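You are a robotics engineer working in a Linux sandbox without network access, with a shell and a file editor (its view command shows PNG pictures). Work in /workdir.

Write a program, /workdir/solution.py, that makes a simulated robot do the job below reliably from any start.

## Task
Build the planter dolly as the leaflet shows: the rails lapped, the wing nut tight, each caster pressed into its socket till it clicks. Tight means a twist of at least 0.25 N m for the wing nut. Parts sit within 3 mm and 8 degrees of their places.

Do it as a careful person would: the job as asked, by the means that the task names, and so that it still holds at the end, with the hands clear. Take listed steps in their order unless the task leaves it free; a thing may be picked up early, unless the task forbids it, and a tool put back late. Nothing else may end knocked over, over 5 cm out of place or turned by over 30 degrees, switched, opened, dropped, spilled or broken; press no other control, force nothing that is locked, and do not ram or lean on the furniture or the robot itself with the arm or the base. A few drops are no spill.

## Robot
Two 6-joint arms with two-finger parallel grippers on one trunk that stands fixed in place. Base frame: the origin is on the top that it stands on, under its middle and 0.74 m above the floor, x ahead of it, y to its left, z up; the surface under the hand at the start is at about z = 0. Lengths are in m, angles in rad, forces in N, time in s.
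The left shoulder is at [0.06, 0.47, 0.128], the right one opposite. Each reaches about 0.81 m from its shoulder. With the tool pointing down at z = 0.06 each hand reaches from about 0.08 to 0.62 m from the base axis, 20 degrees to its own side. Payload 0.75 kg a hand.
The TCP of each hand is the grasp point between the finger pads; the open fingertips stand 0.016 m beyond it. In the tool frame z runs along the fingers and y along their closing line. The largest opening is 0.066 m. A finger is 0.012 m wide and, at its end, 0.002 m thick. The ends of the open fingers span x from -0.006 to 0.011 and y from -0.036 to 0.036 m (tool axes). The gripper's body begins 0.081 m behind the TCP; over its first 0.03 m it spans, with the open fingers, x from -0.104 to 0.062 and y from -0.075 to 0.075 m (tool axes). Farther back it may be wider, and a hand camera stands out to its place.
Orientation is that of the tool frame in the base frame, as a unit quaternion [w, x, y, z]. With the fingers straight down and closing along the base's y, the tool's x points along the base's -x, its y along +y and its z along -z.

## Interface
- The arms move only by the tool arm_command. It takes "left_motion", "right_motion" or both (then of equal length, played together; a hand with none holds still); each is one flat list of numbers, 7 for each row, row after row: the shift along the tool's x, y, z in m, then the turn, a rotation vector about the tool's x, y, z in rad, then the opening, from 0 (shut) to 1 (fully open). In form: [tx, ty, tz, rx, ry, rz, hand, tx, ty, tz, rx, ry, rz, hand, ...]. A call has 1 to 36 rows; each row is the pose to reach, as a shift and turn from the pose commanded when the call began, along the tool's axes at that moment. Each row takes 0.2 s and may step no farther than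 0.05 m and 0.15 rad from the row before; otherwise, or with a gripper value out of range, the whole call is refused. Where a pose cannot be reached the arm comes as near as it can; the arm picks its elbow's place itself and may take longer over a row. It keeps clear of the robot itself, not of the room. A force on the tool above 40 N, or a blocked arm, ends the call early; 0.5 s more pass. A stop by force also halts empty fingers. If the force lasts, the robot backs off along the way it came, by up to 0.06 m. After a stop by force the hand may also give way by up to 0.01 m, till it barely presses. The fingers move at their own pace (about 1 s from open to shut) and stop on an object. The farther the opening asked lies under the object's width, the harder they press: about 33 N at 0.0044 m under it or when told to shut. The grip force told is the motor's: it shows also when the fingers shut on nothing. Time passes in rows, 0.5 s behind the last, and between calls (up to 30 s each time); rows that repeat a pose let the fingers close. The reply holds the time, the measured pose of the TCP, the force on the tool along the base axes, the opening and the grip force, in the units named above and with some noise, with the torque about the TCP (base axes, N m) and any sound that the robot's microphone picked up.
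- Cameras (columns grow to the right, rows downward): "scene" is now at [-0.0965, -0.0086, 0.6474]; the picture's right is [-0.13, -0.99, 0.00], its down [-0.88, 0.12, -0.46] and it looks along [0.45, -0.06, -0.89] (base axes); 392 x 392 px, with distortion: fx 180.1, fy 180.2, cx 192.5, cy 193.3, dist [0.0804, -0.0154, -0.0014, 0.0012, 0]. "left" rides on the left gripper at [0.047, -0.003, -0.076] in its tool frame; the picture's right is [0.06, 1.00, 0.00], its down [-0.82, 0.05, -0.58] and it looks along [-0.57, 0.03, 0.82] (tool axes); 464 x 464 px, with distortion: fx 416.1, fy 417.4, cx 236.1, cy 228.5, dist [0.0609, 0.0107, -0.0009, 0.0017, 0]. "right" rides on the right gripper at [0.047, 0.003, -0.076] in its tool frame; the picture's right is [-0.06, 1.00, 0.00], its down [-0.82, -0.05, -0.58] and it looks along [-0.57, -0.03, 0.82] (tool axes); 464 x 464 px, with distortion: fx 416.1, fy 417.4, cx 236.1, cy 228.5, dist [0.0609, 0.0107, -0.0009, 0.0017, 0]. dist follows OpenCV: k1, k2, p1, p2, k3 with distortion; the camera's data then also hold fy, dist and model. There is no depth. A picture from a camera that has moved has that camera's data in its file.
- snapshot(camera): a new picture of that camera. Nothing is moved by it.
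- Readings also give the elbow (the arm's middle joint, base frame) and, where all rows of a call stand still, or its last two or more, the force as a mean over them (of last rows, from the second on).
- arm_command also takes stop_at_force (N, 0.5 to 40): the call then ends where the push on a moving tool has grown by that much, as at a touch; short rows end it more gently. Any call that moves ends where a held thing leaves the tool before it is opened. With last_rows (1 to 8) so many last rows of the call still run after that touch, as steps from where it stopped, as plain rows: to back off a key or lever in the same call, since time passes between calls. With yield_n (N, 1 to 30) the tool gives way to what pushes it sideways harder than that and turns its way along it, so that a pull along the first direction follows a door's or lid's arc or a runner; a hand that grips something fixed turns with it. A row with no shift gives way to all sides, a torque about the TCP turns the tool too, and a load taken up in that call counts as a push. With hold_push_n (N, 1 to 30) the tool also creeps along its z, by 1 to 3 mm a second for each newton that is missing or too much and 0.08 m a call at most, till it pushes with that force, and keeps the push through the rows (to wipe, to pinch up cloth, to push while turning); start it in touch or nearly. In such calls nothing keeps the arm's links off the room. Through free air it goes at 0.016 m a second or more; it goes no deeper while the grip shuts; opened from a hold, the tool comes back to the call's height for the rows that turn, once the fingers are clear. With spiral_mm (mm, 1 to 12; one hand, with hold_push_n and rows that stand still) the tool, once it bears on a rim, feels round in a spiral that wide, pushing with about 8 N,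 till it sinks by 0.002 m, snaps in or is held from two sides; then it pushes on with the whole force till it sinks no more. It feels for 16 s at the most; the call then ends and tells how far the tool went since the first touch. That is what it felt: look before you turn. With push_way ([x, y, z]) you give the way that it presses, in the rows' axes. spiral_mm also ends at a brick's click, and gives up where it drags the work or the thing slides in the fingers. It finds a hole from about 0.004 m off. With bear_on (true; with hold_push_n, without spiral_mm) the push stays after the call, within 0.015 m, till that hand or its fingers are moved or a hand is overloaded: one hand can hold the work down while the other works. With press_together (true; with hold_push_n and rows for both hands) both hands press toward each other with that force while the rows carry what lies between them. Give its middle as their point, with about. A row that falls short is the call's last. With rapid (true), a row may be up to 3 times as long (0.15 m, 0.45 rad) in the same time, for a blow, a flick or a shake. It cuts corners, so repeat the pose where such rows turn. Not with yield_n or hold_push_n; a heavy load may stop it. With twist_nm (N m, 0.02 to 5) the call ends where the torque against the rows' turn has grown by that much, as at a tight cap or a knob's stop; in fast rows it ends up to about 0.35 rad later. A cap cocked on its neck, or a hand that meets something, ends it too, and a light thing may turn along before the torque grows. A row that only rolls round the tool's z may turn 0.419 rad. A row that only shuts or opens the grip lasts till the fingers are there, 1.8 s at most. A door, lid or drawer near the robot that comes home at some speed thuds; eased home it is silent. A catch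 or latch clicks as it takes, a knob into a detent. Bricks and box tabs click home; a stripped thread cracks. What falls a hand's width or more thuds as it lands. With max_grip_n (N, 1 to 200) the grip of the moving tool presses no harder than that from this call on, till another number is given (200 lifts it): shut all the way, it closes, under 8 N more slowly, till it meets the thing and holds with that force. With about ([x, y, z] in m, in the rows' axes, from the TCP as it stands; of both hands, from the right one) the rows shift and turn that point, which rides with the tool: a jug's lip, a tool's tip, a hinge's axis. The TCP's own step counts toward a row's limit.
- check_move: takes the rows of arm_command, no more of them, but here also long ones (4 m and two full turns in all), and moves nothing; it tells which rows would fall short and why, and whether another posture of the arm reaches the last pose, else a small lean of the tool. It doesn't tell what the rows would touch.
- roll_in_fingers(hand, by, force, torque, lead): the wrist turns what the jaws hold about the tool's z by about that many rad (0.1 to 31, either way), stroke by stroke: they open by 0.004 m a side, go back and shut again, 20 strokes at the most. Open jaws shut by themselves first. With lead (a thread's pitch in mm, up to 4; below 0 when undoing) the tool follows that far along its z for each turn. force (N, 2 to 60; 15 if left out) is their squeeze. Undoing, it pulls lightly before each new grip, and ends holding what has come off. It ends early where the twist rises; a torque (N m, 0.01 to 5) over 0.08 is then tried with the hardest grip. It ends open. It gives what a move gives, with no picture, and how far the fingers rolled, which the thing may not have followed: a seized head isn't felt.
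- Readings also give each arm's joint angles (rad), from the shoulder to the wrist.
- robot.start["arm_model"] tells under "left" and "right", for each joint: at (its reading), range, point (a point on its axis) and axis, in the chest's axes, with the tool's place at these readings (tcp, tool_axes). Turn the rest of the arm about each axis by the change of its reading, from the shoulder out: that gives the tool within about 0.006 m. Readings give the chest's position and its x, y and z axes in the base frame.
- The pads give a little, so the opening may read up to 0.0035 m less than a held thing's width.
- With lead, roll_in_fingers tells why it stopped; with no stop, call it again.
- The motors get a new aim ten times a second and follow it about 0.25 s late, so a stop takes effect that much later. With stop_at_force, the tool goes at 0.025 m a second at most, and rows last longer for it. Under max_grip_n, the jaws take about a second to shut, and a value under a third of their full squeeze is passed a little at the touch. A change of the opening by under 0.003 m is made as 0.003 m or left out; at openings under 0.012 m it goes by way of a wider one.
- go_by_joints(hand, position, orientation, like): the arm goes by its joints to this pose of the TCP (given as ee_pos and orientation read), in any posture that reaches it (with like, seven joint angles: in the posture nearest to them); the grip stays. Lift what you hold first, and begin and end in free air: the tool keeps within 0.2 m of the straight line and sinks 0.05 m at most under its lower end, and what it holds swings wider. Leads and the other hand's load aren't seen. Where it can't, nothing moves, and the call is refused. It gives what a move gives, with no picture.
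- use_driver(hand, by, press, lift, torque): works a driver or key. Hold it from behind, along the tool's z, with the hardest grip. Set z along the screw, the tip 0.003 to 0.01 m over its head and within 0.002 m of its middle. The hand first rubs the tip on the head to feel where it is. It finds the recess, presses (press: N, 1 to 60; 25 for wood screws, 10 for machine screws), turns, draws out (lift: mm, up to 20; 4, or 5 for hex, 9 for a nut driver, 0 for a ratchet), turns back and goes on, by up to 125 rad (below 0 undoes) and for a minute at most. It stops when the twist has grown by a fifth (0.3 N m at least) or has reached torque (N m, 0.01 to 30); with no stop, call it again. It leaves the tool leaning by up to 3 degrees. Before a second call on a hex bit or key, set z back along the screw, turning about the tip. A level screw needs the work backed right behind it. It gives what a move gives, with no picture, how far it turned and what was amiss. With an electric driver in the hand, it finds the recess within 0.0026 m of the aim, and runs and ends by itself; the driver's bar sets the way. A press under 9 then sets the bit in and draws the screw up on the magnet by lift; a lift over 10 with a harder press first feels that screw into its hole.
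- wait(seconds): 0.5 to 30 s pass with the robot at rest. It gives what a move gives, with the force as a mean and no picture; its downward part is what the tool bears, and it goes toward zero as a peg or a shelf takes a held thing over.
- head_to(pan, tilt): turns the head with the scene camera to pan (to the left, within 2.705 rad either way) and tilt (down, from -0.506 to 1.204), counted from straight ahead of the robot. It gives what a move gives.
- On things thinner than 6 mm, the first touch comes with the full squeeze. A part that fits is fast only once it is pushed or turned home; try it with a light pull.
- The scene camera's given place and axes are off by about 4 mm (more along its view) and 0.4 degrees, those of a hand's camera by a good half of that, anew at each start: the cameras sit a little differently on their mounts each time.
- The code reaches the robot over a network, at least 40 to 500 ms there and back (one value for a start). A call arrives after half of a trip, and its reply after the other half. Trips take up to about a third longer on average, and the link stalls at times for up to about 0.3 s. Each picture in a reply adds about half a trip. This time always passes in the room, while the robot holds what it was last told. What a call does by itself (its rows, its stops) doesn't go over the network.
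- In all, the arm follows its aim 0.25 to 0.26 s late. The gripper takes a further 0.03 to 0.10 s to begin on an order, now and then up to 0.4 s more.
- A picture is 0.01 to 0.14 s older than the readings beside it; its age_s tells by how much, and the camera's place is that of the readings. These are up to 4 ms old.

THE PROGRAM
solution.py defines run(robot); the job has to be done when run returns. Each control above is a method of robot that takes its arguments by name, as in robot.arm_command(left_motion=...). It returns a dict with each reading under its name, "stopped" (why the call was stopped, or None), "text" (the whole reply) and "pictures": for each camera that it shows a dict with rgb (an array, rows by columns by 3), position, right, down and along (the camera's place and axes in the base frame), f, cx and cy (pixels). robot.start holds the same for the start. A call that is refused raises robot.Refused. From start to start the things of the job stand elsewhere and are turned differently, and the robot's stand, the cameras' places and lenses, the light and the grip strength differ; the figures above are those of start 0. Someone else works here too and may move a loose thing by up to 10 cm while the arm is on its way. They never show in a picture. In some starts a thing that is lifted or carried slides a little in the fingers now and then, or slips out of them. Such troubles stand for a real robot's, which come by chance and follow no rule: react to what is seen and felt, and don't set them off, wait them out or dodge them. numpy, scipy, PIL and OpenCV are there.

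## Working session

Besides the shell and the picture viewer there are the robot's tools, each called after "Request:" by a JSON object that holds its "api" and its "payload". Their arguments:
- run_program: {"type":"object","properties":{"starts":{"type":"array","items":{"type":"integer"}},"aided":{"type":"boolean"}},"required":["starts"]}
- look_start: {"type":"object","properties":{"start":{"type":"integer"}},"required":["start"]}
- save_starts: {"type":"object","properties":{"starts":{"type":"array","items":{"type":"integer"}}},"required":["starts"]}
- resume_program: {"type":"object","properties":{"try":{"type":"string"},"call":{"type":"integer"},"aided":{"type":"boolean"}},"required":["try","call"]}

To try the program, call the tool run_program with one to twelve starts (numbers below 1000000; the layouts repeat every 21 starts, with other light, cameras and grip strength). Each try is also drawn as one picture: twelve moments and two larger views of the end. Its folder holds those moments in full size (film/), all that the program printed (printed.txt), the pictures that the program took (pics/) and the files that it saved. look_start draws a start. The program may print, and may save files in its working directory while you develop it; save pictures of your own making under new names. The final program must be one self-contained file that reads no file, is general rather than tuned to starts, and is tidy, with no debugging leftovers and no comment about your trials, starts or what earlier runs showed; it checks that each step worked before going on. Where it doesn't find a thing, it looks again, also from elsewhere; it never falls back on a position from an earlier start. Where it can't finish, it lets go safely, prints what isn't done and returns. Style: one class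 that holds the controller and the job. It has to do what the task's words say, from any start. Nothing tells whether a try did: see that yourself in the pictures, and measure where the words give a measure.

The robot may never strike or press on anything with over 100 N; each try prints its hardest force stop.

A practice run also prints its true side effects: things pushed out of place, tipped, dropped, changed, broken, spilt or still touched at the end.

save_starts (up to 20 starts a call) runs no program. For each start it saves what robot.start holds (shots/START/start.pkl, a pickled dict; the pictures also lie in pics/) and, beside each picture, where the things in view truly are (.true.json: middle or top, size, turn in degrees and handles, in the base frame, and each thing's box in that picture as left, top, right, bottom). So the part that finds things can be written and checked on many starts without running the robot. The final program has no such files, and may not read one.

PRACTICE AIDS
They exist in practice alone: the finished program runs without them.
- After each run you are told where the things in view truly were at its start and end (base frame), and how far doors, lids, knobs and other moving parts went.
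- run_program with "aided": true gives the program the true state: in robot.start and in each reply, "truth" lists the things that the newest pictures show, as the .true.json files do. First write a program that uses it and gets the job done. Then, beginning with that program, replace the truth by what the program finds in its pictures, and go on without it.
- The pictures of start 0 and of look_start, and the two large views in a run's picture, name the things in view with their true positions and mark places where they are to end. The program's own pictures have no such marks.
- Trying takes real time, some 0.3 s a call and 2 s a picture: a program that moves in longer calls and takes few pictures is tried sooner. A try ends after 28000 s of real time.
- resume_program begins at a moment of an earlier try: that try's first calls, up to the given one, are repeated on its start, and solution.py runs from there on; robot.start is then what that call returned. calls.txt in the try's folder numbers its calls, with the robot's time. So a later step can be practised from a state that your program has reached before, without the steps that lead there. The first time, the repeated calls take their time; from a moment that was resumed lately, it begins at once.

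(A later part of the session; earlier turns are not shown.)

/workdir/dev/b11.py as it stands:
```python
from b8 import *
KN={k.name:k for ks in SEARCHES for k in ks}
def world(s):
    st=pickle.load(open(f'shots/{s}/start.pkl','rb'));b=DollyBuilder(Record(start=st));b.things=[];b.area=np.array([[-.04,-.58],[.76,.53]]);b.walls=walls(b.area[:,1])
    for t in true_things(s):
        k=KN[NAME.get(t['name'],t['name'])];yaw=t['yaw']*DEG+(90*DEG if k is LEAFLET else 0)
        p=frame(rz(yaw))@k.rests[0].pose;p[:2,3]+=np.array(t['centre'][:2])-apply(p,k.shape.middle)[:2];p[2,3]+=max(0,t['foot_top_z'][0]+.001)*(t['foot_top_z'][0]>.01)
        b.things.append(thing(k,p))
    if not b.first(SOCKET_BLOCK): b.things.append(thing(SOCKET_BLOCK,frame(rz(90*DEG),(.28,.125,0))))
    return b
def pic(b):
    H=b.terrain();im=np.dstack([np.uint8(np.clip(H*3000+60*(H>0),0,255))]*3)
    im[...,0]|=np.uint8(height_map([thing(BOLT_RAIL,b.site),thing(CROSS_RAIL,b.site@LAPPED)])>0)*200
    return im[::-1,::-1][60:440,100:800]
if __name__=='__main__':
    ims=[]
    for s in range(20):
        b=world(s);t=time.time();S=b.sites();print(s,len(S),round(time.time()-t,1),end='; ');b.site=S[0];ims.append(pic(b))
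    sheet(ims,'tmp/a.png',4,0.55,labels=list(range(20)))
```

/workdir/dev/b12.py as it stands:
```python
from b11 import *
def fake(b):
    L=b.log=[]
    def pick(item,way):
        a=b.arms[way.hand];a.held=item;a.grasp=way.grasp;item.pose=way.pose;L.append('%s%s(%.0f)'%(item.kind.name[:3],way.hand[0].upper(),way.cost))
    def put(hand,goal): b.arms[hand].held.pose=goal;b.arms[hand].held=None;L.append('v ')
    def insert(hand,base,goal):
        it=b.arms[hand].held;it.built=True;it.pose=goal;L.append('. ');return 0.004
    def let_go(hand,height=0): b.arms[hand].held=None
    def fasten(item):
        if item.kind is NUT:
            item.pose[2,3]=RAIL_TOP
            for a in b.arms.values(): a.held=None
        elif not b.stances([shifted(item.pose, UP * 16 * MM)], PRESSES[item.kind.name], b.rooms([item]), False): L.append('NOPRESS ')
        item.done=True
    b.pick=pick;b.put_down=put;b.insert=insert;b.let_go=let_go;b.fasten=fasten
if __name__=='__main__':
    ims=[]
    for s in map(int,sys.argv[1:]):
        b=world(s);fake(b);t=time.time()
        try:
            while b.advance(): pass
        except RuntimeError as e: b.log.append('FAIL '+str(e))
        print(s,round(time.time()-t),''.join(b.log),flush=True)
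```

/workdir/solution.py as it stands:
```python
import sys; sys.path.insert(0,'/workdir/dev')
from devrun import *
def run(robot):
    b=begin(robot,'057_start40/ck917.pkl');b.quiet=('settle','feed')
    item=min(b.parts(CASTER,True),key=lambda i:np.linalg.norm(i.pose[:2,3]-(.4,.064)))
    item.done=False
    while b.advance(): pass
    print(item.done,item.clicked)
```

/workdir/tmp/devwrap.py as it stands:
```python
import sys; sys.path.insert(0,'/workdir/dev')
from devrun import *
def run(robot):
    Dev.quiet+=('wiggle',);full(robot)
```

```bash
cd /workdir; (timeout 560 python3 dev/b12.py 0 1 2 3 4 5 6 7 8 9 > tmp/b12a.txt 2>&1 &) ; timeout 560 python3 dev/b12.py 10 11 12 13 14 15 16 17 18 19 > tmp/b12b.txt 2>&1; sleep 10; cat tmp/b12a.txt tmp/b12b.txt
```

```text
0 26 casR(0)v bolR(0)v croL(0). winL(2)v winL(1)v winR(0). socL(0). socR(1)v socR(0). socL(0). socL(0)v socR(0). casR(1). casR(3)v casR(1). casR(0)v casR(1). casR(1). 
1 21 socR(0)v bolR(0)v croR(0). winR(1)v winR(0). socR(0). socR(0). socL(0). socL(0)v socR(0). casR(1). casR(1). casR(2). casR(0)v casR(1). 
2 24 bolL(1)v croL(0). winL(2)v winL(1)v winL(0). socL(0). socL(0). socL(0). socL(1). casL(0)v casL(1). casL(0)v casL(1). casR(0)v casR(1). casR(2). 
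3 22 casR(0)v bolR(0)v croL(0). winL(1)v winL(0). socL(0). socL(0). socL(0). socL(0)v socR(0). casR(3)v casR(1). casR(4). casR(1). casR(1). 
4 22 socR(0)v winR(0)v casL(0)v bolR(0)v croL(0). winR(1)v winR(0). socR(0). socR(0). socL(0). socL(3). casR(1). casR(1). casR(2). casL(2). 
5 26 casR(0)v bolR(0)v croL(0). winL(2)v winL(1)v winR(1). socL(0). socL(0). socL(0)v socR(0). socL(0)v socR(0). casR(0)v casR(1). casR(3). casR(1). casR(0)v casR(2). 
6 22 socR(0)v casR(0)v bolR(1)v croR(0). winR(5)v winR(0). socR(0). socR(0). socR(0). socL(0)v socR(0). casR(1). casR(0)v casR(1). casR(1). casR(0)v casR(1). 
7 20 socR(0)v bolR(0)v croR(0). winR(1)v winR(0). socR(0). socR(0). socL(0). socL(0). casR(1). casR(0)v casR(1). casR(1). casR(3)v casR(1). 
8 20 bolL(1)v croL(0). winR(0)v winR(1)v winR(0). socL(0). socL(0). socL(0)v socR(0). socL(0)v socR(0). casR(2). casR(0)v casR(1). casR(2). casR(2). 
9 23 casR(0)v casR(0)v bolL(1)v croL(0). winL(1)v winL(1)v winL(0). socL(0). socL(0). socL(0). socL(0). casR(1). casR(0)v casL(2). casR(1). casR(0)v casR(1). 
10 22 bolL(0)v croL(0). winL(0)v winL(1)v winL(0). socL(0). socL(0). socL(0). socL(0)v socR(0). casR(1)v casR(1). casL(2). casR(0)v casR(2). casR(0)v casR(1). 
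11 20 bolL(0)v croL(0). winL(1)v winL(0). socL(0). socL(0). socL(0). socL(0). casR(2). casL(1)v casL(1). casR(0)v casR(1). casR(0)v casL(1). 
12 24 bolL(0)v croL(0). winL(1)v winL(1)v winL(0). socL(0). socL(0). socL(0). socL(0). casL(1)v casL(1). casR(0)v casR(1). casL(1)v casL(1). casR(1). 
13 22 croL(0). winR(0)v winR(1)v winR(0). socL(0). socL(0). socL(0)v socR(0). socL(0)v socR(0). casR(0)v casR(1). casL(2). casR(0)v casR(1). casR(3). 
14 20 socR(0)v socR(0)v bolR(1)v croL(0). winL(1)v winL(0). socR(0). socR(0). socL(0). socL(0). casR(3). casR(1). casR(1). casR(2). 
15 19 winL(0)v bolR(0)v croL(0). winL(1)v winL(0). socL(0). socL(0). socR(0). socL(1)v socR(0). casR(1). casR(3). casR(0)v casL(1). casR(3). 
16 29 socL(0)v casL(0)v bolL(1)v croL(0). winL(0)v winL(1)v winL(0). socL(0). socL(0). socL(0). socL(0)v socR(0). casR(0)v casR(1). casR(0)v casR(1). casL(1). casR(1). 
17 24 casR(0)v bolL(0)v croL(0). winL(0)v winL(1)v winL(0). socL(0). socL(0). socL(0). socL(0). casL(3)v casL(1). casR(1). casR(3)v casR(1). casR(1). 
18 20 bolR(0)v croL(0). winR(0)v winR(1)v winR(0). socL(0). socL(0). socL(0)v socR(0). socL(0)v socR(0). casR(3). casR(1). casR(1). casR(0)v casR(1). 
19 22 casR(0)v bolR(0)v casL(0)v croL(0). winR(2)v winR(0). socR(0). socL(0). socL(0). socL(0)v socR(1). casL(1). casR(2). casR(1). casR(1)v casR(1). 
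```

```bash
cd /workdir; cp tmp/devwrap.py solution.py; rm -rf tmp/src_w11b; cp -r src tmp/src_w11b; python3 dev/build.py tmp/solution_v059.py
```

```text
2070 lines; 110787 bytes; long: []
```

Request:
{"api": "run_program", "payload": {"starts": [48,49,50,51,52,53,54,55,56,57]}}

```text
start 48: the program ran to its end; ended at 1311 s after 807 calls; force stops 0; side effects: none; picture: runs/059_start48/film.png
truly, at the start (base frame, m): bolt rail middle [0.443, -0.065, 0.02], turned 100.0 degrees; cross rail middle [0.191, 0.022, 0.013], turned 92.0 degrees; caster socket middle [0.412, 0.19, 0.016], turned -151.0 degrees; caster socket middle [0.284, -0.162, 0.016], turned -179.0 degrees; caster socket middle [0.266, -0.231, 0.016], turned 16.0 degrees; caster socket middle [0.333, 0.031, 0.016], turned 73.0 degrees; wing nut middle [0.14, -0.308, 0.009], turned 120.0 degrees; stem caster middle [0.307, -0.289, 0.013], turned 87.0 degrees; stem caster middle [0.436, -0.429, 0.013], turned 26.0 degrees; stem caster middle [0.074, -0.12, 0.013], turned 67.0 degrees; stem caster middle [0.347, -0.597, 0.013], turned 144.0 degrees; caster block middle [0.215, -0.415, 0.018], turned -90.0 degrees; caster block middle [0.32, -0.455, 0.018], turned -90.0 degrees; socket block middle [0.28, 0.125, 0.013], turned -90.0 degrees; leaflet middle [0.663, -0.282, 0.133], turned -88.0 degrees
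truly, at the end (base frame, m): bolt rail middle [0.37, -0.207, 0.02], turned 104.0 degrees; cross rail middle [0.37, -0.207, 0.013], turned 15.0 degrees; caster socket middle [0.249, -0.241, 0.023], turned -156.0 degrees; wing nut middle [0.37, -0.207, 0.038], turned 59.0 degrees; stem caster middle [0.342, -0.076, 0.054], turned 74.0 degrees; stem caster middle [0.409, -0.321, 0.054], turned 43.0 degrees; stem caster middle [0.255, -0.231, 0.054], turned 60.0 degrees; stem caster middle [0.491, -0.163, 0.054], turned 91.0 degrees; caster block middle [0.32, -0.455, 0.018], turned -90.0 degrees; caster block middle [0.215, -0.415, 0.018], turned -90.0 degrees
The dolly is built.
#807 END t=1311 cpu=95

start 49: the program ran to its end; ended at 1328 s after 814 calls; force stops 0; side effects: none; picture: runs/059_start49/film.png
truly, at the start (base frame, m): bolt rail middle [0.415, -0.117, 0.02], turned -3.0 degrees; cross rail middle [0.118, 0.092, 0.013], turned 92.0 degrees; caster socket middle [0.204, 0.229, 0.016], turned 77.0 degrees; caster socket middle [0.23, 0.299, 0.016], turned -156.0 degrees; caster socket middle [0.451, -0.032, 0.016], turned -67.0 degrees; caster socket middle [0.296, -0.175, 0.016], turned -1.0 degrees; wing nut middle [0.208, -0.153, 0.009], turned -102.0 degrees; stem caster middle [0.231, -0.269, 0.013], turned -148.0 degrees; stem caster middle [0.468, -0.239, 0.013], turned -155.0 degrees; stem caster middle [0.091, -0.136, 0.013], turned 99.0 degrees; stem caster middle [0.309, -0.342, 0.013], turned -113.0 degrees; socket block middle [0.28, 0.125, 0.013], turned -90.0 degrees; caster block middle [0.215, -0.415, 0.018], turned -90.0 degrees; caster block middle [0.298, -0.434, 0.018], turned -101.0 degrees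; leaflet middle [0.693, -0.149, 0.133], turned -92.0 degrees
truly, at the end (base frame, m): bolt rail middle [0.325, -0.071, 0.02], turned 68.0 degrees; cross rail middle [0.324, -0.07, 0.013], turned -22.0 degrees; caster socket middle [0.372, 0.045, 0.023], turned 141.0 degrees; stem caster middle [0.382, 0.041, 0.054], turned -21.0 degrees; stem caster middle [0.281, -0.176, 0.054], turned 68.0 degrees; stem caster middle [0.444, -0.108, 0.054], turned 67.0 degrees; stem caster middle [0.205, -0.032, 0.054], turned -112.0 degrees; caster block middle [0.298, -0.434, 0.018], turned -101.0 degrees; caster block middle [0.215, -0.415, 0.018], turned -90.0 degrees
Setback: the caster is not where it was
The dolly is built.
#814 END t=1328 cpu=114

start 50: the program ran to its end; ended at 1706 s after 1004 calls; force stops 0; side effects: none; picture: runs/059_start50/film.png
truly, at the start (base frame, m): bolt rail middle [0.38, 0.002, 0.02], turned 178.0 degrees; cross rail middle [0.163, 0.241, 0.013], turned -102.0 degrees; caster socket middle [0.423, 0.258, 0.016], turned 48.0 degrees; caster socket middle [0.252, 0.123, 0.016], turned -77.0 degrees; caster socket middle [0.334, 0.08, 0.016], turned -67.0 degrees; caster socket middle [0.484, 0.303, 0.016], turned -172.0 degrees; wing nut middle [0.075, -0.269, 0.009], turned -34.0 degrees; stem caster middle [0.126, -0.179, 0.013], turned -39.0 degrees; stem caster middle [0.219, -0.417, 0.013], turned 54.0 degrees; stem caster middle [0.154, -0.074, 0.013], turned 70.0 degrees; stem caster middle [0.424, -0.211, 0.013], turned -105.0 degrees; caster block middle [0.32, -0.305, 0.018], turned -90.0 degrees; socket block middle [0.28, 0.275, 0.013], turned -90.0 degrees; caster block middle [0.215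, -0.265, 0.018], turned -90.0 degrees; leaflet middle [0.679, -0.004, 0.133], turned -89.0 degrees
truly, at the end (base frame, m): bolt rail middle [0.318, -0.018, 0.02], turned -129.0 degrees; cross rail middle [0.317, -0.018, 0.013], turned 141.0 degrees; caster socket middle [0.221, 0.061, 0.023], turned -76.0 degrees; wing nut middle [0.318, -0.018, 0.038], turned -145.0 degrees; stem caster middle [0.216, 0.051, 0.054], turned -113.0 degrees; stem caster middle [0.39, 0.087, 0.054], turned 125.0 degrees; stem caster middle [0.243, -0.105, 0.054], turned 66.0 degrees; stem caster middle [0.404, -0.1, 0.054], turned -160.0 degrees; caster block middle [0.32, -0.305, 0.018], turned -90.0 degrees; socket block middle [0.28, 0.275, 0.013], turned -90.0 degrees; caster block middle [0.215, -0.265, 0.018], turned -90.0 degrees
Setback: the bolt rail slipped out of the fingers
Setback: the fingers do not get round the cross rail
Setback: the caster slipped out of the fingers
The dolly is built.
#1004 END t=1706 cpu=190

start 51: the program ran to its end; ended at 1843 s after 1055 calls; force stops 0; side effects: none; picture: runs/059_start51/film.png
truly, at the start (base frame, m): bolt rail middle [0.368, -0.007, 0.02], turned -89.0 degrees; cross rail middle [0.2, 0.295, 0.013], turned -90.0 degrees; caster socket middle [0.423, 0.402, 0.016], turned -160.0 degrees; caster socket middle [0.445, 0.174, 0.016], turned -70.0 degrees; caster socket middle [0.334, 0.253, 0.016], turned -153.0 degrees; caster socket middle [0.097, 0.274, 0.016], turned -75.0 degrees; wing nut middle [0.456, 0.109, 0.009], turned 94.0 degrees; stem caster middle [0.175, 0.072, 0.013], turned 129.0 degrees; stem caster middle [0.48, -0.101, 0.013], turned 86.0 degrees; stem caster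 middle [0.212, -0.064, 0.013], turned -112.0 degrees; stem caster middle [0.238, -0.366, 0.013], turned -99.0 degrees; caster block middle [0.32, -0.255, 0.018], turned -90.0 degrees; caster block middle [0.215, -0.215, 0.018], turned -90.0 degrees; socket block middle [0.28, 0.325, 0.013], turned -90.0 degrees; leaflet middle [0.688, 0.128, 0.133], turned -92.0 degrees
truly, at the end (base frame, m): bolt rail middle [0.289, 0.045, 0.02], turned 35.0 degrees; cross rail middle [0.289, 0.045, 0.013], turned -54.0 degrees; caster socket middle [0.391, 0.117, 0.023], turned -102.0 degrees; wing nut middle [0.289, 0.045, 0.038], turned -61.0 degrees; stem caster middle [0.222, 0.138, 0.054], turned -54.0 degrees; stem caster middle [0.181, -0.019, 0.054], turned 128.0 degrees; stem caster middle [0.367, -0.046, 0.054], turned 65.0 degrees; stem caster middle [0.385, 0.126, 0.054], turned 125.0 degrees; socket block middle [0.28, 0.325, 0.013], turned -90.0 degrees; caster block middle [0.32, -0.255, 0.018], turned -90.0 degrees; caster block middle [0.215, -0.215, 0.018], turned -90.0 degrees
Setback: the bolt rail is not where it was
Setback: the caster slipped out of the fingers
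Setback: the caster slipped out of the fingers
The dolly is built.
#1055 END t=1843 cpu=178

start 52: the program ran to its end; ended at 4572 s after 2127 calls; force stops 0; side effects: none; picture: runs/059_start52/film.png
truly, at the start (base frame, m): bolt rail middle [0.381, 0.036, 0.02], turned -19.0 degrees; cross rail middle [0.41, 0.311, 0.013], turned 77.0 degrees; caster socket middle [0.088, 0.212, 0.016], turned -178.0 degrees; caster socket middle [0.183, 0.104, 0.016], turned -18.0 degrees; caster socket middle [0.16, 0.222, 0.016], turned 106.0 degrees; caster socket middle [0.217, 0.375, 0.016], turned 59.0 degrees; wing nut middle [0.194, 0.319, 0.009], turned -150.0 degrees; stem caster middle [0.289, -0.11, 0.013], turned -166.0 degrees; stem caster middle [0.111, 0.031, 0.013], turned 159.0 degrees; stem caster middle [0.428, -0.109, 0.013], turned -149.0 degrees; stem caster middle [0.522, -0.279, 0.013], turned 128.0 degrees; caster block middle [0.215, -0.215, 0.018], turned -90.0 degrees; socket block middle [0.28, 0.325, 0.013], turned -90.0 degrees; caster block middle [0.32, -0.255, 0.018], turned -90.0 degrees; leaflet middle [0.705, -0.024, 0.133], turned -90.0 degrees
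truly, at the end (base frame, m): bolt rail middle [0.287, 0.043, 0.02], turned -64.0 degrees; cross rail middle [0.287, 0.043, 0.013], turned 27.0 degrees; caster socket middle [0.399, 0.1, 0.023], turned 161.0 degrees; caster socket middle [0.176, -0.013, 0.023], turned 146.0 degrees; wing nut middle [0.287, 0.043, 0.038], turned -108.0 degrees; stem caster middle [0.368, -0.246, 0.024], turned 149.0 degrees; stem caster middle [0.227, 0.165, 0.054], turned 117.0 degrees; stem caster middle [0.343, -0.058, 0.054], turned 86.0 degrees; stem caster middle [0.17, -0.022, 0.054], turned -123.0 degrees; socket block middle [0.28, 0.325, 0.013], turned -90.0 degrees; caster block middle [0.319, -0.255, 0.018], turned -90.0 degrees; caster block middle [0.215, -0.215, 0.018], turned -90.0 degrees
Setback: the wing nut slipped out of the fingers
Setback: there was no way to move the wing nut from where it lay
Setback: there was no way to move the wing nut from where it lay
Setback: the caster slipped out of the fingers
Setback: a caster is missing
Setback: a caster is missing
Setback: a caster is missing
Setback: a caster is missing
Setback: a caster is missing
Setback: a caster is missing
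Setback: a caster is missing
Setback: a caster is missing
Not fitted: 1 x caster
#2127 END t=4572 cpu=696

start 53: the program ran to its end; ended at 1334 s after 825 calls; force stops 0; side effects: none; picture: runs/059_start53/film.png
truly, at the start (base frame, m): bolt rail middle [0.335, 0.186, 0.02], turned -168.0 degrees; cross rail middle [0.267, 0.616, 0.013], turned -17.0 degrees; caster socket middle [0.497, 0.311, 0.016], turned -54.0 degrees; caster socket middle [0.456, 0.461, 0.016], turned 144.0 degrees; caster socket middle [0.363, 0.373, 0.016], turned -120.0 degrees; caster socket middle [0.289, 0.097, 0.016], turned -151.0 degrees; wing nut middle [0.113, 0.208, 0.009], turned 85.0 degrees; stem caster middle [0.114, 0.028, 0.013], turned -12.0 degrees; stem caster middle [0.508, -0.203, 0.013], turned 146.0 degrees; stem caster middle [0.429, 0.037, 0.013], turned 10.0 degrees; stem caster middle [0.103, -0.23, 0.013], turned 59.0 degrees; caster block middle [0.215, -0.115, 0.018], turned -90.0 degrees; caster block middle [0.32, -0.155, 0.018], turned -90.0 degrees; socket block middle [0.28, 0.425, 0.013], turned -90.0 degrees; leaflet middle [0.682, 0.118, 0.133], turned -89.0 degrees
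truly, at the end (base frame, m): bolt rail middle [0.282, 0.212, 0.02], turned -136.0 degrees; cross rail middle [0.282, 0.212, 0.013], turned -44.0 degrees; caster socket middle [0.372, 0.299, 0.023], turned -120.0 degrees; caster socket middle [0.372, 0.124, 0.023], turned -141.0 degrees; wing nut middle [0.282, 0.212, 0.038], turned 89.0 degrees; stem caster middle [0.198, 0.115, 0.054], turned -61.0 degrees; stem caster middle [0.364, 0.132, 0.054], turned 134.0 degrees; stem caster middle [0.362, 0.304, 0.054], turned 151.0 degrees; stem caster middle [0.198, 0.29, 0.054], turned -61.0 degrees; socket block middle [0.28, 0.425, 0.013], turned -90.0 degrees
Setback: the caster is not where it was
The dolly is built.
#825 END t=1334 cpu=112

start 54: the program ran to its end; ended at 4551 s after 1597 calls; force stops 0; side effects: none; picture: runs/059_start54/film.png
truly, at the start (base frame, m): bolt rail middle [0.419, 0.108, 0.02], turned 33.0 degrees; cross rail middle [0.083, 0.224, 0.013], turned -109.0 degrees; caster socket middle [0.377, 0.276, 0.016], turned -17.0 degrees; caster socket middle [0.354, 0.422, 0.016], turned -70.0 degrees; caster socket middle [0.397, 0.373, 0.016], turned 10.0 degrees; caster socket middle [0.455, 0.539, 0.016], turned -80.0 degrees; wing nut middle [0.244, 0.005, 0.009], turned -51.0 degrees; stem caster middle [0.098, -0.083, 0.013], turned 180.0 degrees; stem caster middle [0.112, 0.015, 0.013], turned -72.0 degrees; stem caster middle [0.287, -0.292, 0.013], turned 17.0 degrees; stem caster middle [0.425, -0.113, 0.013], turned 135.0 degrees; caster block middle [0.32, -0.155, 0.018], turned -90.0 degrees; caster block middle [0.215, -0.115, 0.018], turned -90.0 degrees; socket block middle [0.28, 0.425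, 0.013], turned -90.0 degrees; leaflet middle [0.699, 0.125, 0.133], turned -90.0 degrees
truly, at the end (base frame, m): bolt rail middle [0.288, 0.107, 0.02], turned 100.0 degrees; cross rail middle [0.131, 0.192, 0.15], turned -88.0 degrees; caster socket middle [0.377, 0.276, 0.016], turned -17.0 degrees; caster socket middle [0.354, 0.422, 0.016], turned -70.0 degrees; caster socket middle [0.397, 0.373, 0.016], turned 10.0 degrees; caster socket middle [0.455, 0.539, 0.016], turned -80.0 degrees; wing nut middle [0.244, 0.005, 0.009], turned -51.0 degrees; stem caster middle [0.098, -0.083, 0.013], turned 180.0 degrees; stem caster middle [0.112, 0.015, 0.013], turned -72.0 degrees; stem caster middle [0.287, -0.292, 0.013], turned 17.0 degrees; stem caster middle [0.425, -0.113, 0.013], turned 135.0 degrees; socket block middle [0.28, 0.425, 0.013], turned -90.0 degrees
Setback: the cross rail slipped out of the fingers
Setback: the bolt rail is not where it was
Setback: the rails, the blocks and the leaflet could not all be found
Setback: the rails, the blocks and the leaflet could not all be found
Setback: the rails, the blocks and the leaflet could not all be found
Setback: the rails, the blocks and the leaflet could not all be found
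Setback: the rails, the blocks and the leaflet could not all be found
Setback: the rails, the blocks and the leaflet could not all be found
Not fitted: 1 x cross rail, 1 x wing nut, 4 x socket, 4 x caster
#1597 END t=4551 cpu=763

start 55: the program ran to its end; ended at 1500 s after 858 calls; force stops 0; side effects: none; picture: runs/059_start55/film.png
truly, at the start (base frame, m): bolt rail middle [0.296, -0.019, 0.02], turned -115.0 degrees; cross rail middle [0.149, 0.17, 0.013], turned -94.0 degrees; caster socket middle [0.467, 0.292, 0.016], turned 129.0 degrees; caster socket middle [0.396, 0.169, 0.016], turned 33.0 degrees; caster socket middle [0.303, 0.243, 0.016], turned -164.0 degrees; caster socket middle [0.294, 0.35, 0.016], turned 107.0 degrees; wing nut middle [0.15, -0.132, 0.009], turned -134.0 degrees; stem caster middle [0.07, -0.248, 0.013], turned 108.0 degrees; stem caster middle [0.388, -0.366, 0.013], turned -151.0 degrees; stem caster middle [0.401, -0.257, 0.013], turned 119.0 degrees; stem caster middle [0.033, -0.125, 0.013], turned 116.0 degrees; caster block middle [0.27, -0.305, 0.018], turned -90.0 degrees; caster block middle [0.165, -0.265, 0.018], turned -90.0 degrees; leaflet middle [0.619, -0.113, 0.133], turned -83.0 degrees; socket block middle [0.23, 0.275, 0.013], turned -90.0 degrees
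truly, at the end (base frame, m): bolt rail middle [0.3, -0.015, 0.02], turned -113.0 degrees; cross rail middle [0.3, -0.015, 0.013], turned -24.0 degrees; caster socket middle [0.349, 0.1, 0.023], turned 25.0 degrees; wing nut middle [0.3, -0.015, 0.038], turned 58.0 degrees; stem caster middle [0.179, 0.028, 0.054], turned -131.0 degrees; stem caster middle [0.338, 0.099, 0.054], turned -174.0 degrees; stem caster middle [0.244, -0.139, 0.054], turned -128.0 degrees; stem caster middle [0.416, -0.056, 0.054], turned 81.0 degrees; caster block middle [0.27, -0.305, 0.018], turned -90.0 degrees; socket block middle [0.23, 0.275, 0.013], turned -90.0 degrees; caster block middle [0.165, -0.265, 0.018], turned -90.0 degrees
The dolly is built.
#858 END t=1500 cpu=140

start 56: the program ran to its end; ended at 1517 s after 852 calls; force stops 0; side effects: none; picture: runs/059_start56/film.png
truly, at the start (base frame, m): bolt rail middle [0.437, -0.019, 0.02], turned 88.0 degrees; cross rail middle [0.202, 0.132, 0.013], turned -94.0 degrees; caster socket middle [0.134, 0.317, 0.016], turned -100.0 degrees; caster socket middle [0.373, 0.022, 0.016], turned 157.0 degrees; caster socket middle [0.281, -0.084, 0.016], turned -22.0 degrees; caster socket middle [0.383, 0.26, 0.016], turned -70.0 degrees; wing nut middle [0.095, 0.053, 0.009], turned 133.0 degrees; stem caster middle [0.132, -0.149, 0.013], turned 7.0 degrees; stem caster middle [0.447, -0.305, 0.013], turned -160.0 degrees; stem caster middle [0.056, -0.279, 0.013], turned 82.0 degrees; stem caster middle [0.456, -0.424, 0.013], turned 58.0 degrees; socket block middle [0.28, 0.175, 0.013], turned -90.0 degrees; caster block middle [0.215, -0.365, 0.018], turned -90.0 degrees; caster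 block middle [0.32, -0.405, 0.018], turned -90.0 degrees; leaflet middle [0.679, -0.067, 0.133], turned -89.0 degrees
truly, at the end (base frame, m): bolt rail middle [0.307, -0.015, 0.02], turned 46.0 degrees; cross rail middle [0.307, -0.015, 0.013], turned -43.0 degrees; wing nut middle [0.307, -0.015, 0.038], turned 59.0 degrees; stem caster middle [0.219, -0.093, 0.054], turned 92.0 degrees; stem caster middle [0.387, -0.104, 0.054], turned -160.0 degrees; stem caster middle [0.388, 0.084, 0.054], turned 123.0 degrees; stem caster middle [0.207, 0.065, 0.054], turned -147.0 degrees; caster block middle [0.32, -0.405, 0.018], turned -90.0 degrees; caster block middle [0.215, -0.365, 0.018], turned -90.0 degrees; socket block middle [0.28, 0.175, 0.013], turned -90.0 degrees
Setback: the bolt rail is not where it was
The dolly is built.
#852 END t=1517 cpu=121

start 57: the program ran to its end; ended at 1290 s after 775 calls; force stops 0; side effects: none; picture: runs/059_start57/film.png
truly, at the start (base frame, m): bolt rail middle [0.307, -0.145, 0.02], turned -1.0 degrees; cross rail middle [0.198, 0.079, 0.013], turned -90.0 degrees; caster socket middle [0.396, 0.203, 0.016], turned 113.0 degrees; caster socket middle [0.424, 0.024, 0.016], turned 34.0 degrees; caster socket middle [0.094, 0.037, 0.016], turned 46.0 degrees; caster socket middle [0.301, 0.098, 0.016], turned -40.0 degrees; wing nut middle [0.339, -0.064, 0.009], turned -163.0 degrees; stem caster middle [0.058, -0.188, 0.013], turned 108.0 degrees; stem caster middle [0.431, -0.318, 0.013], turned 134.0 degrees; stem caster middle [0.065, -0.313, 0.013], turned 163.0 degrees; stem caster middle [0.355, -0.474, 0.013], turned 115.0 degrees; caster block middle [0.32, -0.305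, 0.018], turned -90.0 degrees; caster block middle [0.215, -0.265, 0.018], turned -90.0 degrees; socket block middle [0.28, 0.275, 0.013], turned -90.0 degrees; leaflet middle [0.64, -0.096, 0.133], turned -96.0 degrees
truly, at the end (base frame, m): bolt rail middle [0.313, -0.016, 0.02], turned -126.0 degrees; cross rail middle [0.313, -0.015, 0.013], turned -36.0 degrees; wing nut middle [0.313, -0.016, 0.038], turned 68.0 degrees; stem caster middle [0.418, -0.078, 0.054], turned 70.0 degrees; stem caster middle [0.233, -0.126, 0.054], turned -125.0 degrees; stem caster middle [0.203, 0.051, 0.054], turned -141.0 degrees; stem caster middle [0.38, 0.094, 0.054], turned 129.0 degrees; caster block middle [0.32, -0.305, 0.018], turned -90.0 degrees; socket block middle [0.28, 0.275, 0.013], turned -90.0 degrees; caster block middle [0.215, -0.265, 0.018], turned -90.0 degrees
The dolly is built.
#775 END t=1290 cpu=99
```

```bash
cd /workdir; grep -v -E 'feed|stroke|settle' runs/059_start54/detail.txt | cut -c1-460 | head -30; echo; grep -v -E 'feed|stroke|settle' runs/059_start52/detail.txt | cut -c1-460 | awk '/survey/||/shut|down/' | tail -42 | head -36
```

```text
#71 survey [('lea', [704, 130, 133]), ('cro', [84, 227, 13]), ('bol', [420, 112, 20]), ('cas', [216, -112, 18]), ('cas', [322, -151, 18]), ('soc', [281, 429, 13]), ('soc', [378, 280, 16]), ('soc', [455, 543, 16]), ('soc', [355, 425, 15]), ('soc', [398, 377, 16]), ('cas', [100, -80, 14]), ('cas', [113, 18, 14]), ('cas', [289, -290, 14]), ('cas', [426, -109, 14]), ('win', [245, 9, 9])]
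#71 CK  t=159
#75 sighted bolt rail score 0.72/0.54 0.969 [[ 0.4  0.1 -0.6] mm [ 0.  -0.   0.1] deg]
#81 shut left [[-0.9  0.4  0.3] mm [ 0.2 -0.1  0.3] deg] 44.700
#84 held bolt rail score 0.64/0.42 [[-0.7  0.1  0.3] mm [0.3 0.1 0.1] deg]
#87 down left [[ 0.6  0.3 -0.6] mm [ 0.1 -0.1  0. ] deg]
#89 CK  t=228
#92 sighted cross rail score 0.79/0.71 0.995 [[ 0.3 -0.2  0.4] mm [ 0.  -0.  -0.1] deg]
#99 shut left [[-0.   0.5 -0.4] mm [0.2 0.6 0. ] deg] 44.700
#102 held cross rail score 0.75/0.66 [[-0.7  0.   0.2] mm [-0.1 -0.1 -0. ] deg]
#102 sighted bolt rail score 0.62/0.60 0.936 [[ 0.1 -0.2 -0.5] mm [-0.   0.   0.1] deg]
#314 survey [('lea', [703, 129, 133]), ('soc', [280, 429, 12]), ('cas', [217, -112, 18]), ('cas', [322, -152, 17]), ('bol', [285, 136, 30]), ('cro', [290, 108, 12]), ('soc', [455, 543, 16]), ('soc', [398, 377, 15]), ('soc', [355, 425, 16]), ('soc', [378, 280, 15]), ('cas', [289, -289, 13]), ('cas', [427, -109, 13]), ('cas', [99, -79, 13]), ('cas', [113, 18, 14]), ('win', [246, 8, 8])]
#314 CK  t=835
#318 sighted bolt rail score 0.78/0.46 0.998 [[-2.8  0.3 -1. ] mm [ 0.  -0.1 -0.1] deg]
#322 shut left [[-0.1  0.7  0.9] mm [-0.2  0.  -0. ] deg] 44.700
#325 held bolt rail score 0.77/0.57 [[0.4 0.1 1.9] mm [-0.1  0.5  0.3] deg]
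#329 down left [[-3.1  1.1  1.9] mm [-0.5 -0.5 -0.1] deg]
#335 sighted bolt rail score 0.54/0.02 1.000 [[ 0.4  2.9 -0. ] mm [-0.  -0.   0.1] deg]
#545 survey [('lea', [703, 129, 133]), ('soc', [280, 429, 12]), ('cas', [217, -112, 18]), ('cas', [322, -152, 17]), ('bol', [131, 186, 150]), ('cro', [290, 108, 12]), ('soc', [455, 543, 16]), ('soc', [398, 377, 15]), ('soc', [355, 425, 16]), ('soc', [378, 280, 15]), ('cas', [289, -289, 13]), ('cas', [427, -109, 13]), ('cas', [99, -79, 13]), ('cas', [113, 18, 14]), ('win', [246, 8, 8])]
#755 survey [('lea', [703, 129, 133]), ('soc', [280, 429, 12]), ('cas', [217, -112, 18]), ('cas', [322, -152, 17]), ('bol', [131, 186, 150]), ('cro', [290, 108, 12]), ('soc', [455, 543, 16]), ('soc', [398, 377, 15]), ('soc', [355, 425, 16]), ('soc', [378, 280, 15]), ('cas', [289, -289, 13]), ('cas', [427, -109, 13]), ('cas', [99, -79, 13]), ('cas', [113, 18, 14]), ('win', [246, 8, 8])]
#965 survey [('lea', [703, 129, 133]), ('soc', [280, 429, 12]), ('cas', [217, -112, 18]), ('cas', [322, -152, 17]), ('bol', [131, 186, 150]), ('cro', [290, 108, 12]), ('soc', [455, 543, 16]), ('soc', [398, 377, 15]), ('soc', [355, 425, 16]), ('soc', [378, 280, 15]), ('cas', [289, -289, 13]), ('cas', [427, -109, 13]), ('cas', [99, -79, 13]), ('cas', [113, 18, 14]), ('win', [246, 8, 8])]
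#1175 survey [('lea', [703, 129, 133]), ('soc', [280, 429, 12]), ('cas', [217, -112, 18]), ('cas', [322, -152, 17]), ('bol', [131, 186, 150]), ('cro', [290, 108, 12]), ('soc', [455, 543, 16]), ('soc', [398, 377, 15]), ('soc', [355, 425, 16]), ('soc', [378, 280, 15]), ('cas', [289, -289, 13]), ('cas', [427, -109, 13]), ('cas', [99, -79, 13]), ('cas', [113, 18, 14]), ('win', [246, 8, 8])]
#1385 survey [('lea', [703, 129, 133]), ('soc', [280, 429, 12]), ('cas', [217, -112, 18]), ('cas', [322, -152, 17]), ('bol', [131, 186, 150]), ('cro', [290, 108, 12]), ('soc', [455, 543, 16]), ('soc', [398, 377, 15]), ('soc', [355, 425, 16]), ('soc', [378, 280, 15]), ('cas', [289, -289, 13]), ('cas', [427, -109, 13]), ('cas', [99, -79, 13]), ('cas', [113, 18, 14]), ('win', [246, 8, 8])]
#1595 survey [('lea', [703, 129, 133]), ('soc', [280, 429, 12]), ('cas', [217, -112, 18]), ('cas', [322, -152, 17]), ('bol', [131, 186, 150]), ('cro', [290, 108, 12]), ('soc', [455, 543, 16]), ('soc', [398, 377, 15]), ('soc', [355, 425, 16]), ('soc', [378, 280, 15]), ('cas', [289, -289, 13]), ('cas', [427, -109, 13]), ('cas', [99, -79, 13]), ('cas', [113, 18, 14]), ('win', [246, 8, 8])]
#1597 END t=4551 cpu=763

#166 shut left [[ 0.8 -0.7  1.7] mm [ 0.5 -0.  -0.3] deg] 44.800
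#213 shut left [[0.7 0.8 1. ] mm [ 0.3  0.9 -0.2] deg] 39.900
#219 down left [[ 0.7 -0.5  0.5] mm [-0.3  0.3  0.2] deg]
#228 shut left [[ 0.2 -0.   0.4] mm [-0.3  0.1  0.3] deg] 39.900
#368 survey [('bol', [289, 42, 20]), ('cro', [289, 43, 13]), ('lea', [709, -18, 133]), ('soc', [282, 326, 14]), ('cas', [321, -254, 19]), ('cas', [216, -214, 18]), ('soc', [162, 223, 16]), ('soc', [89, 213, 16]), ('soc', [185, 105, 17]), ('soc', [218, 376, 17]), ('cas', [290, -109, 13]), ('cas', [112, 33, 14]), ('cas', [429, -108, 14]), ('cas', [523, -278, 14]), ('win', [280, 166, 9])]
#444 survey [('bol', [289, 42, 20]), ('cro', [289, 43, 13]), ('lea', [710, -18, 133]), ('soc', [282, 326, 13]), ('cas', [321, -254, 18]), ('cas', [216, -214, 18]), ('soc', [218, 376, 16]), ('soc', [161, 223, 15]), ('soc', [185, 105, 16]), ('soc', [89, 213, 15]), ('cas', [112, 32, 14]), ('cas', [524, -279, 14]), ('cas', [429, -108, 14]), ('cas', [290, -109, 13]), ('win', [262, 187, 9])]
#520 survey [('bol', [289, 42, 20]), ('cro', [289, 42, 13]), ('lea', [711, -20, 133]), ('soc', [282, 326, 13]), ('cas', [321, -254, 18]), ('cas', [216, -214, 18]), ('soc', [161, 223, 16]), ('soc', [218, 376, 16]), ('soc', [185, 105, 17]), ('soc', [89, 214, 15]), ('cas', [112, 32, 14]), ('cas', [290, -109, 13]), ('cas', [524, -278, 14]), ('cas', [429, -108, 14]), ('win', [302, 164, 9])]
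#528 shut left [[ 0.7  0.1 -0.7] mm [-0.3  0.4  0. ] deg] 39.900
#534 down left [[0.4 0.2 1. ] mm [ 0.1 -0.3 -0.2] deg]
#544 shut left [[-0.3  0.2  0. ] mm [0.5 0.1 0.1] deg] 16.700
#567 shut left [[-1.4 -0.2 -2.2] mm [ 0.2 -0.2  5.2] deg] 16.700
#574 shut left [[0.5 0.8 0.7] mm [0.3 0.1 8.6] deg] 16.700
#582 shut left [[-0.4 -0.1  0.8] mm [-0.  -0.2  4.2] deg] 16.700
#590 shut left [[0.2 0.2 1.1] mm [ 0.  -0.1  0.8] deg] 16.700
#598 shut left [[0.1 0.  2.2] mm [ 0.2  0.2 12.5] deg] 16.300
#608 shut left [[-0.2  0.7  1.9] mm [-0.3  0.3  1.2] deg] 16.700
#617 shut left [[ 2.  -0.1  1.4] mm [-0.3  0.3 13.6] deg] 16.300
#626 shut left [[-0.3  0.3 -0.2] mm [-0.1 -0.1 -0.7] deg] 16.700
#633 shut left [[-1.5  0.  -1. ] mm [ 0.2 -0.4  0.6] deg] 16.700
#641 shut left [[1.4 0.3 0.1] mm [0.  0.1 4. ] deg] 16.700
#668 shut left [[ 0.4  0.6 -0.9] mm [-0.1 -0.1  1.4] deg] 16.700
#696 shut left [[ 0.7  0.1 -0.4] mm [0.2 0.  1.9] deg] 16.700
#729 shut left [[-0.6  0.3 -0.5] mm [-0.1 -0.2 -0.2] deg] 22.800
#760 shut left [[-0.7  0.2 -0.4] mm [-0.4  0.4 -0.4] deg] 22.400
#785 shut left [[-1.4  0.6 -1.3] mm [0.1 0.1 0.1] deg] 22.800
#810 shut left [[-0.8  0.9  1.1] mm [-1.   0.9 -0.3] deg] 22.400
#841 shut right [[-0.2 -0.1  0.6] mm [0.1 0.3 0. ] deg] 44.500
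#982 survey [('bol', [287, 45, 20]), ('cro', [287, 45, 13]), ('soc', [175, -12, 23]), ('soc', [342, -67, 23]), ('soc', [231, 157, 23]), ('soc', [398, 102, 23]), ('win', [286, 44, 38]), ('lea', [709, -18, 133]), ('soc', [282, 326, 13]), ('cas', [216, -214, 18]), ('cas', [321, -254, 18]), ('cas', [112, 33, 13]), ('cas', [429, -108, 13]), ('cas', [524, -278, 13])]
#990 shut left [[-1.6  1.4  0.6] mm [0.  0.1 0.1] deg] 44.800
#1041 shut right [[0.6 0.4 0.8] mm [-0.  0. -0.] deg] 44.800
#1048 down right [[-0.3 -0.8  0.3] mm [-0.2 -0.3 -0.1] deg]
#1057 shut right [[-1.1 -2.1  0.7] mm [ 0.2  0.2 -0. ] deg] 44.800
#1107 shut right [[0.9 0.8 1.4] mm [-0.3  0.2 -0.1] deg] 44.800
#1113 down right [[ 0.  -0.7 -0. ] mm [-0.  -0.1 -0.2] deg]
#1122 shut right [[-0.2 -0.4  1. ] mm [-0.3 -0.1 -0. ] deg] 44.500
#1297 survey [('bol', [289, 44, 20]), ('cro', [289, 44, 13]), ('soc', [177, -12, 23]), ('soc', [344, -68, 23]), ('soc', [234, 156, 23]), ('soc', [400, 101, 23]), ('win', [288, 43, 38]), ('cas', [229, 166, 54]), ('cas', [344, -57, 54]), ('cas', [171, -21, 54]), ('lea', [710, -18, 133]), ('soc', [281, 326, 13]), ('cas', [321, -254, 18]), ('cas', [216, -214, 18])]
```

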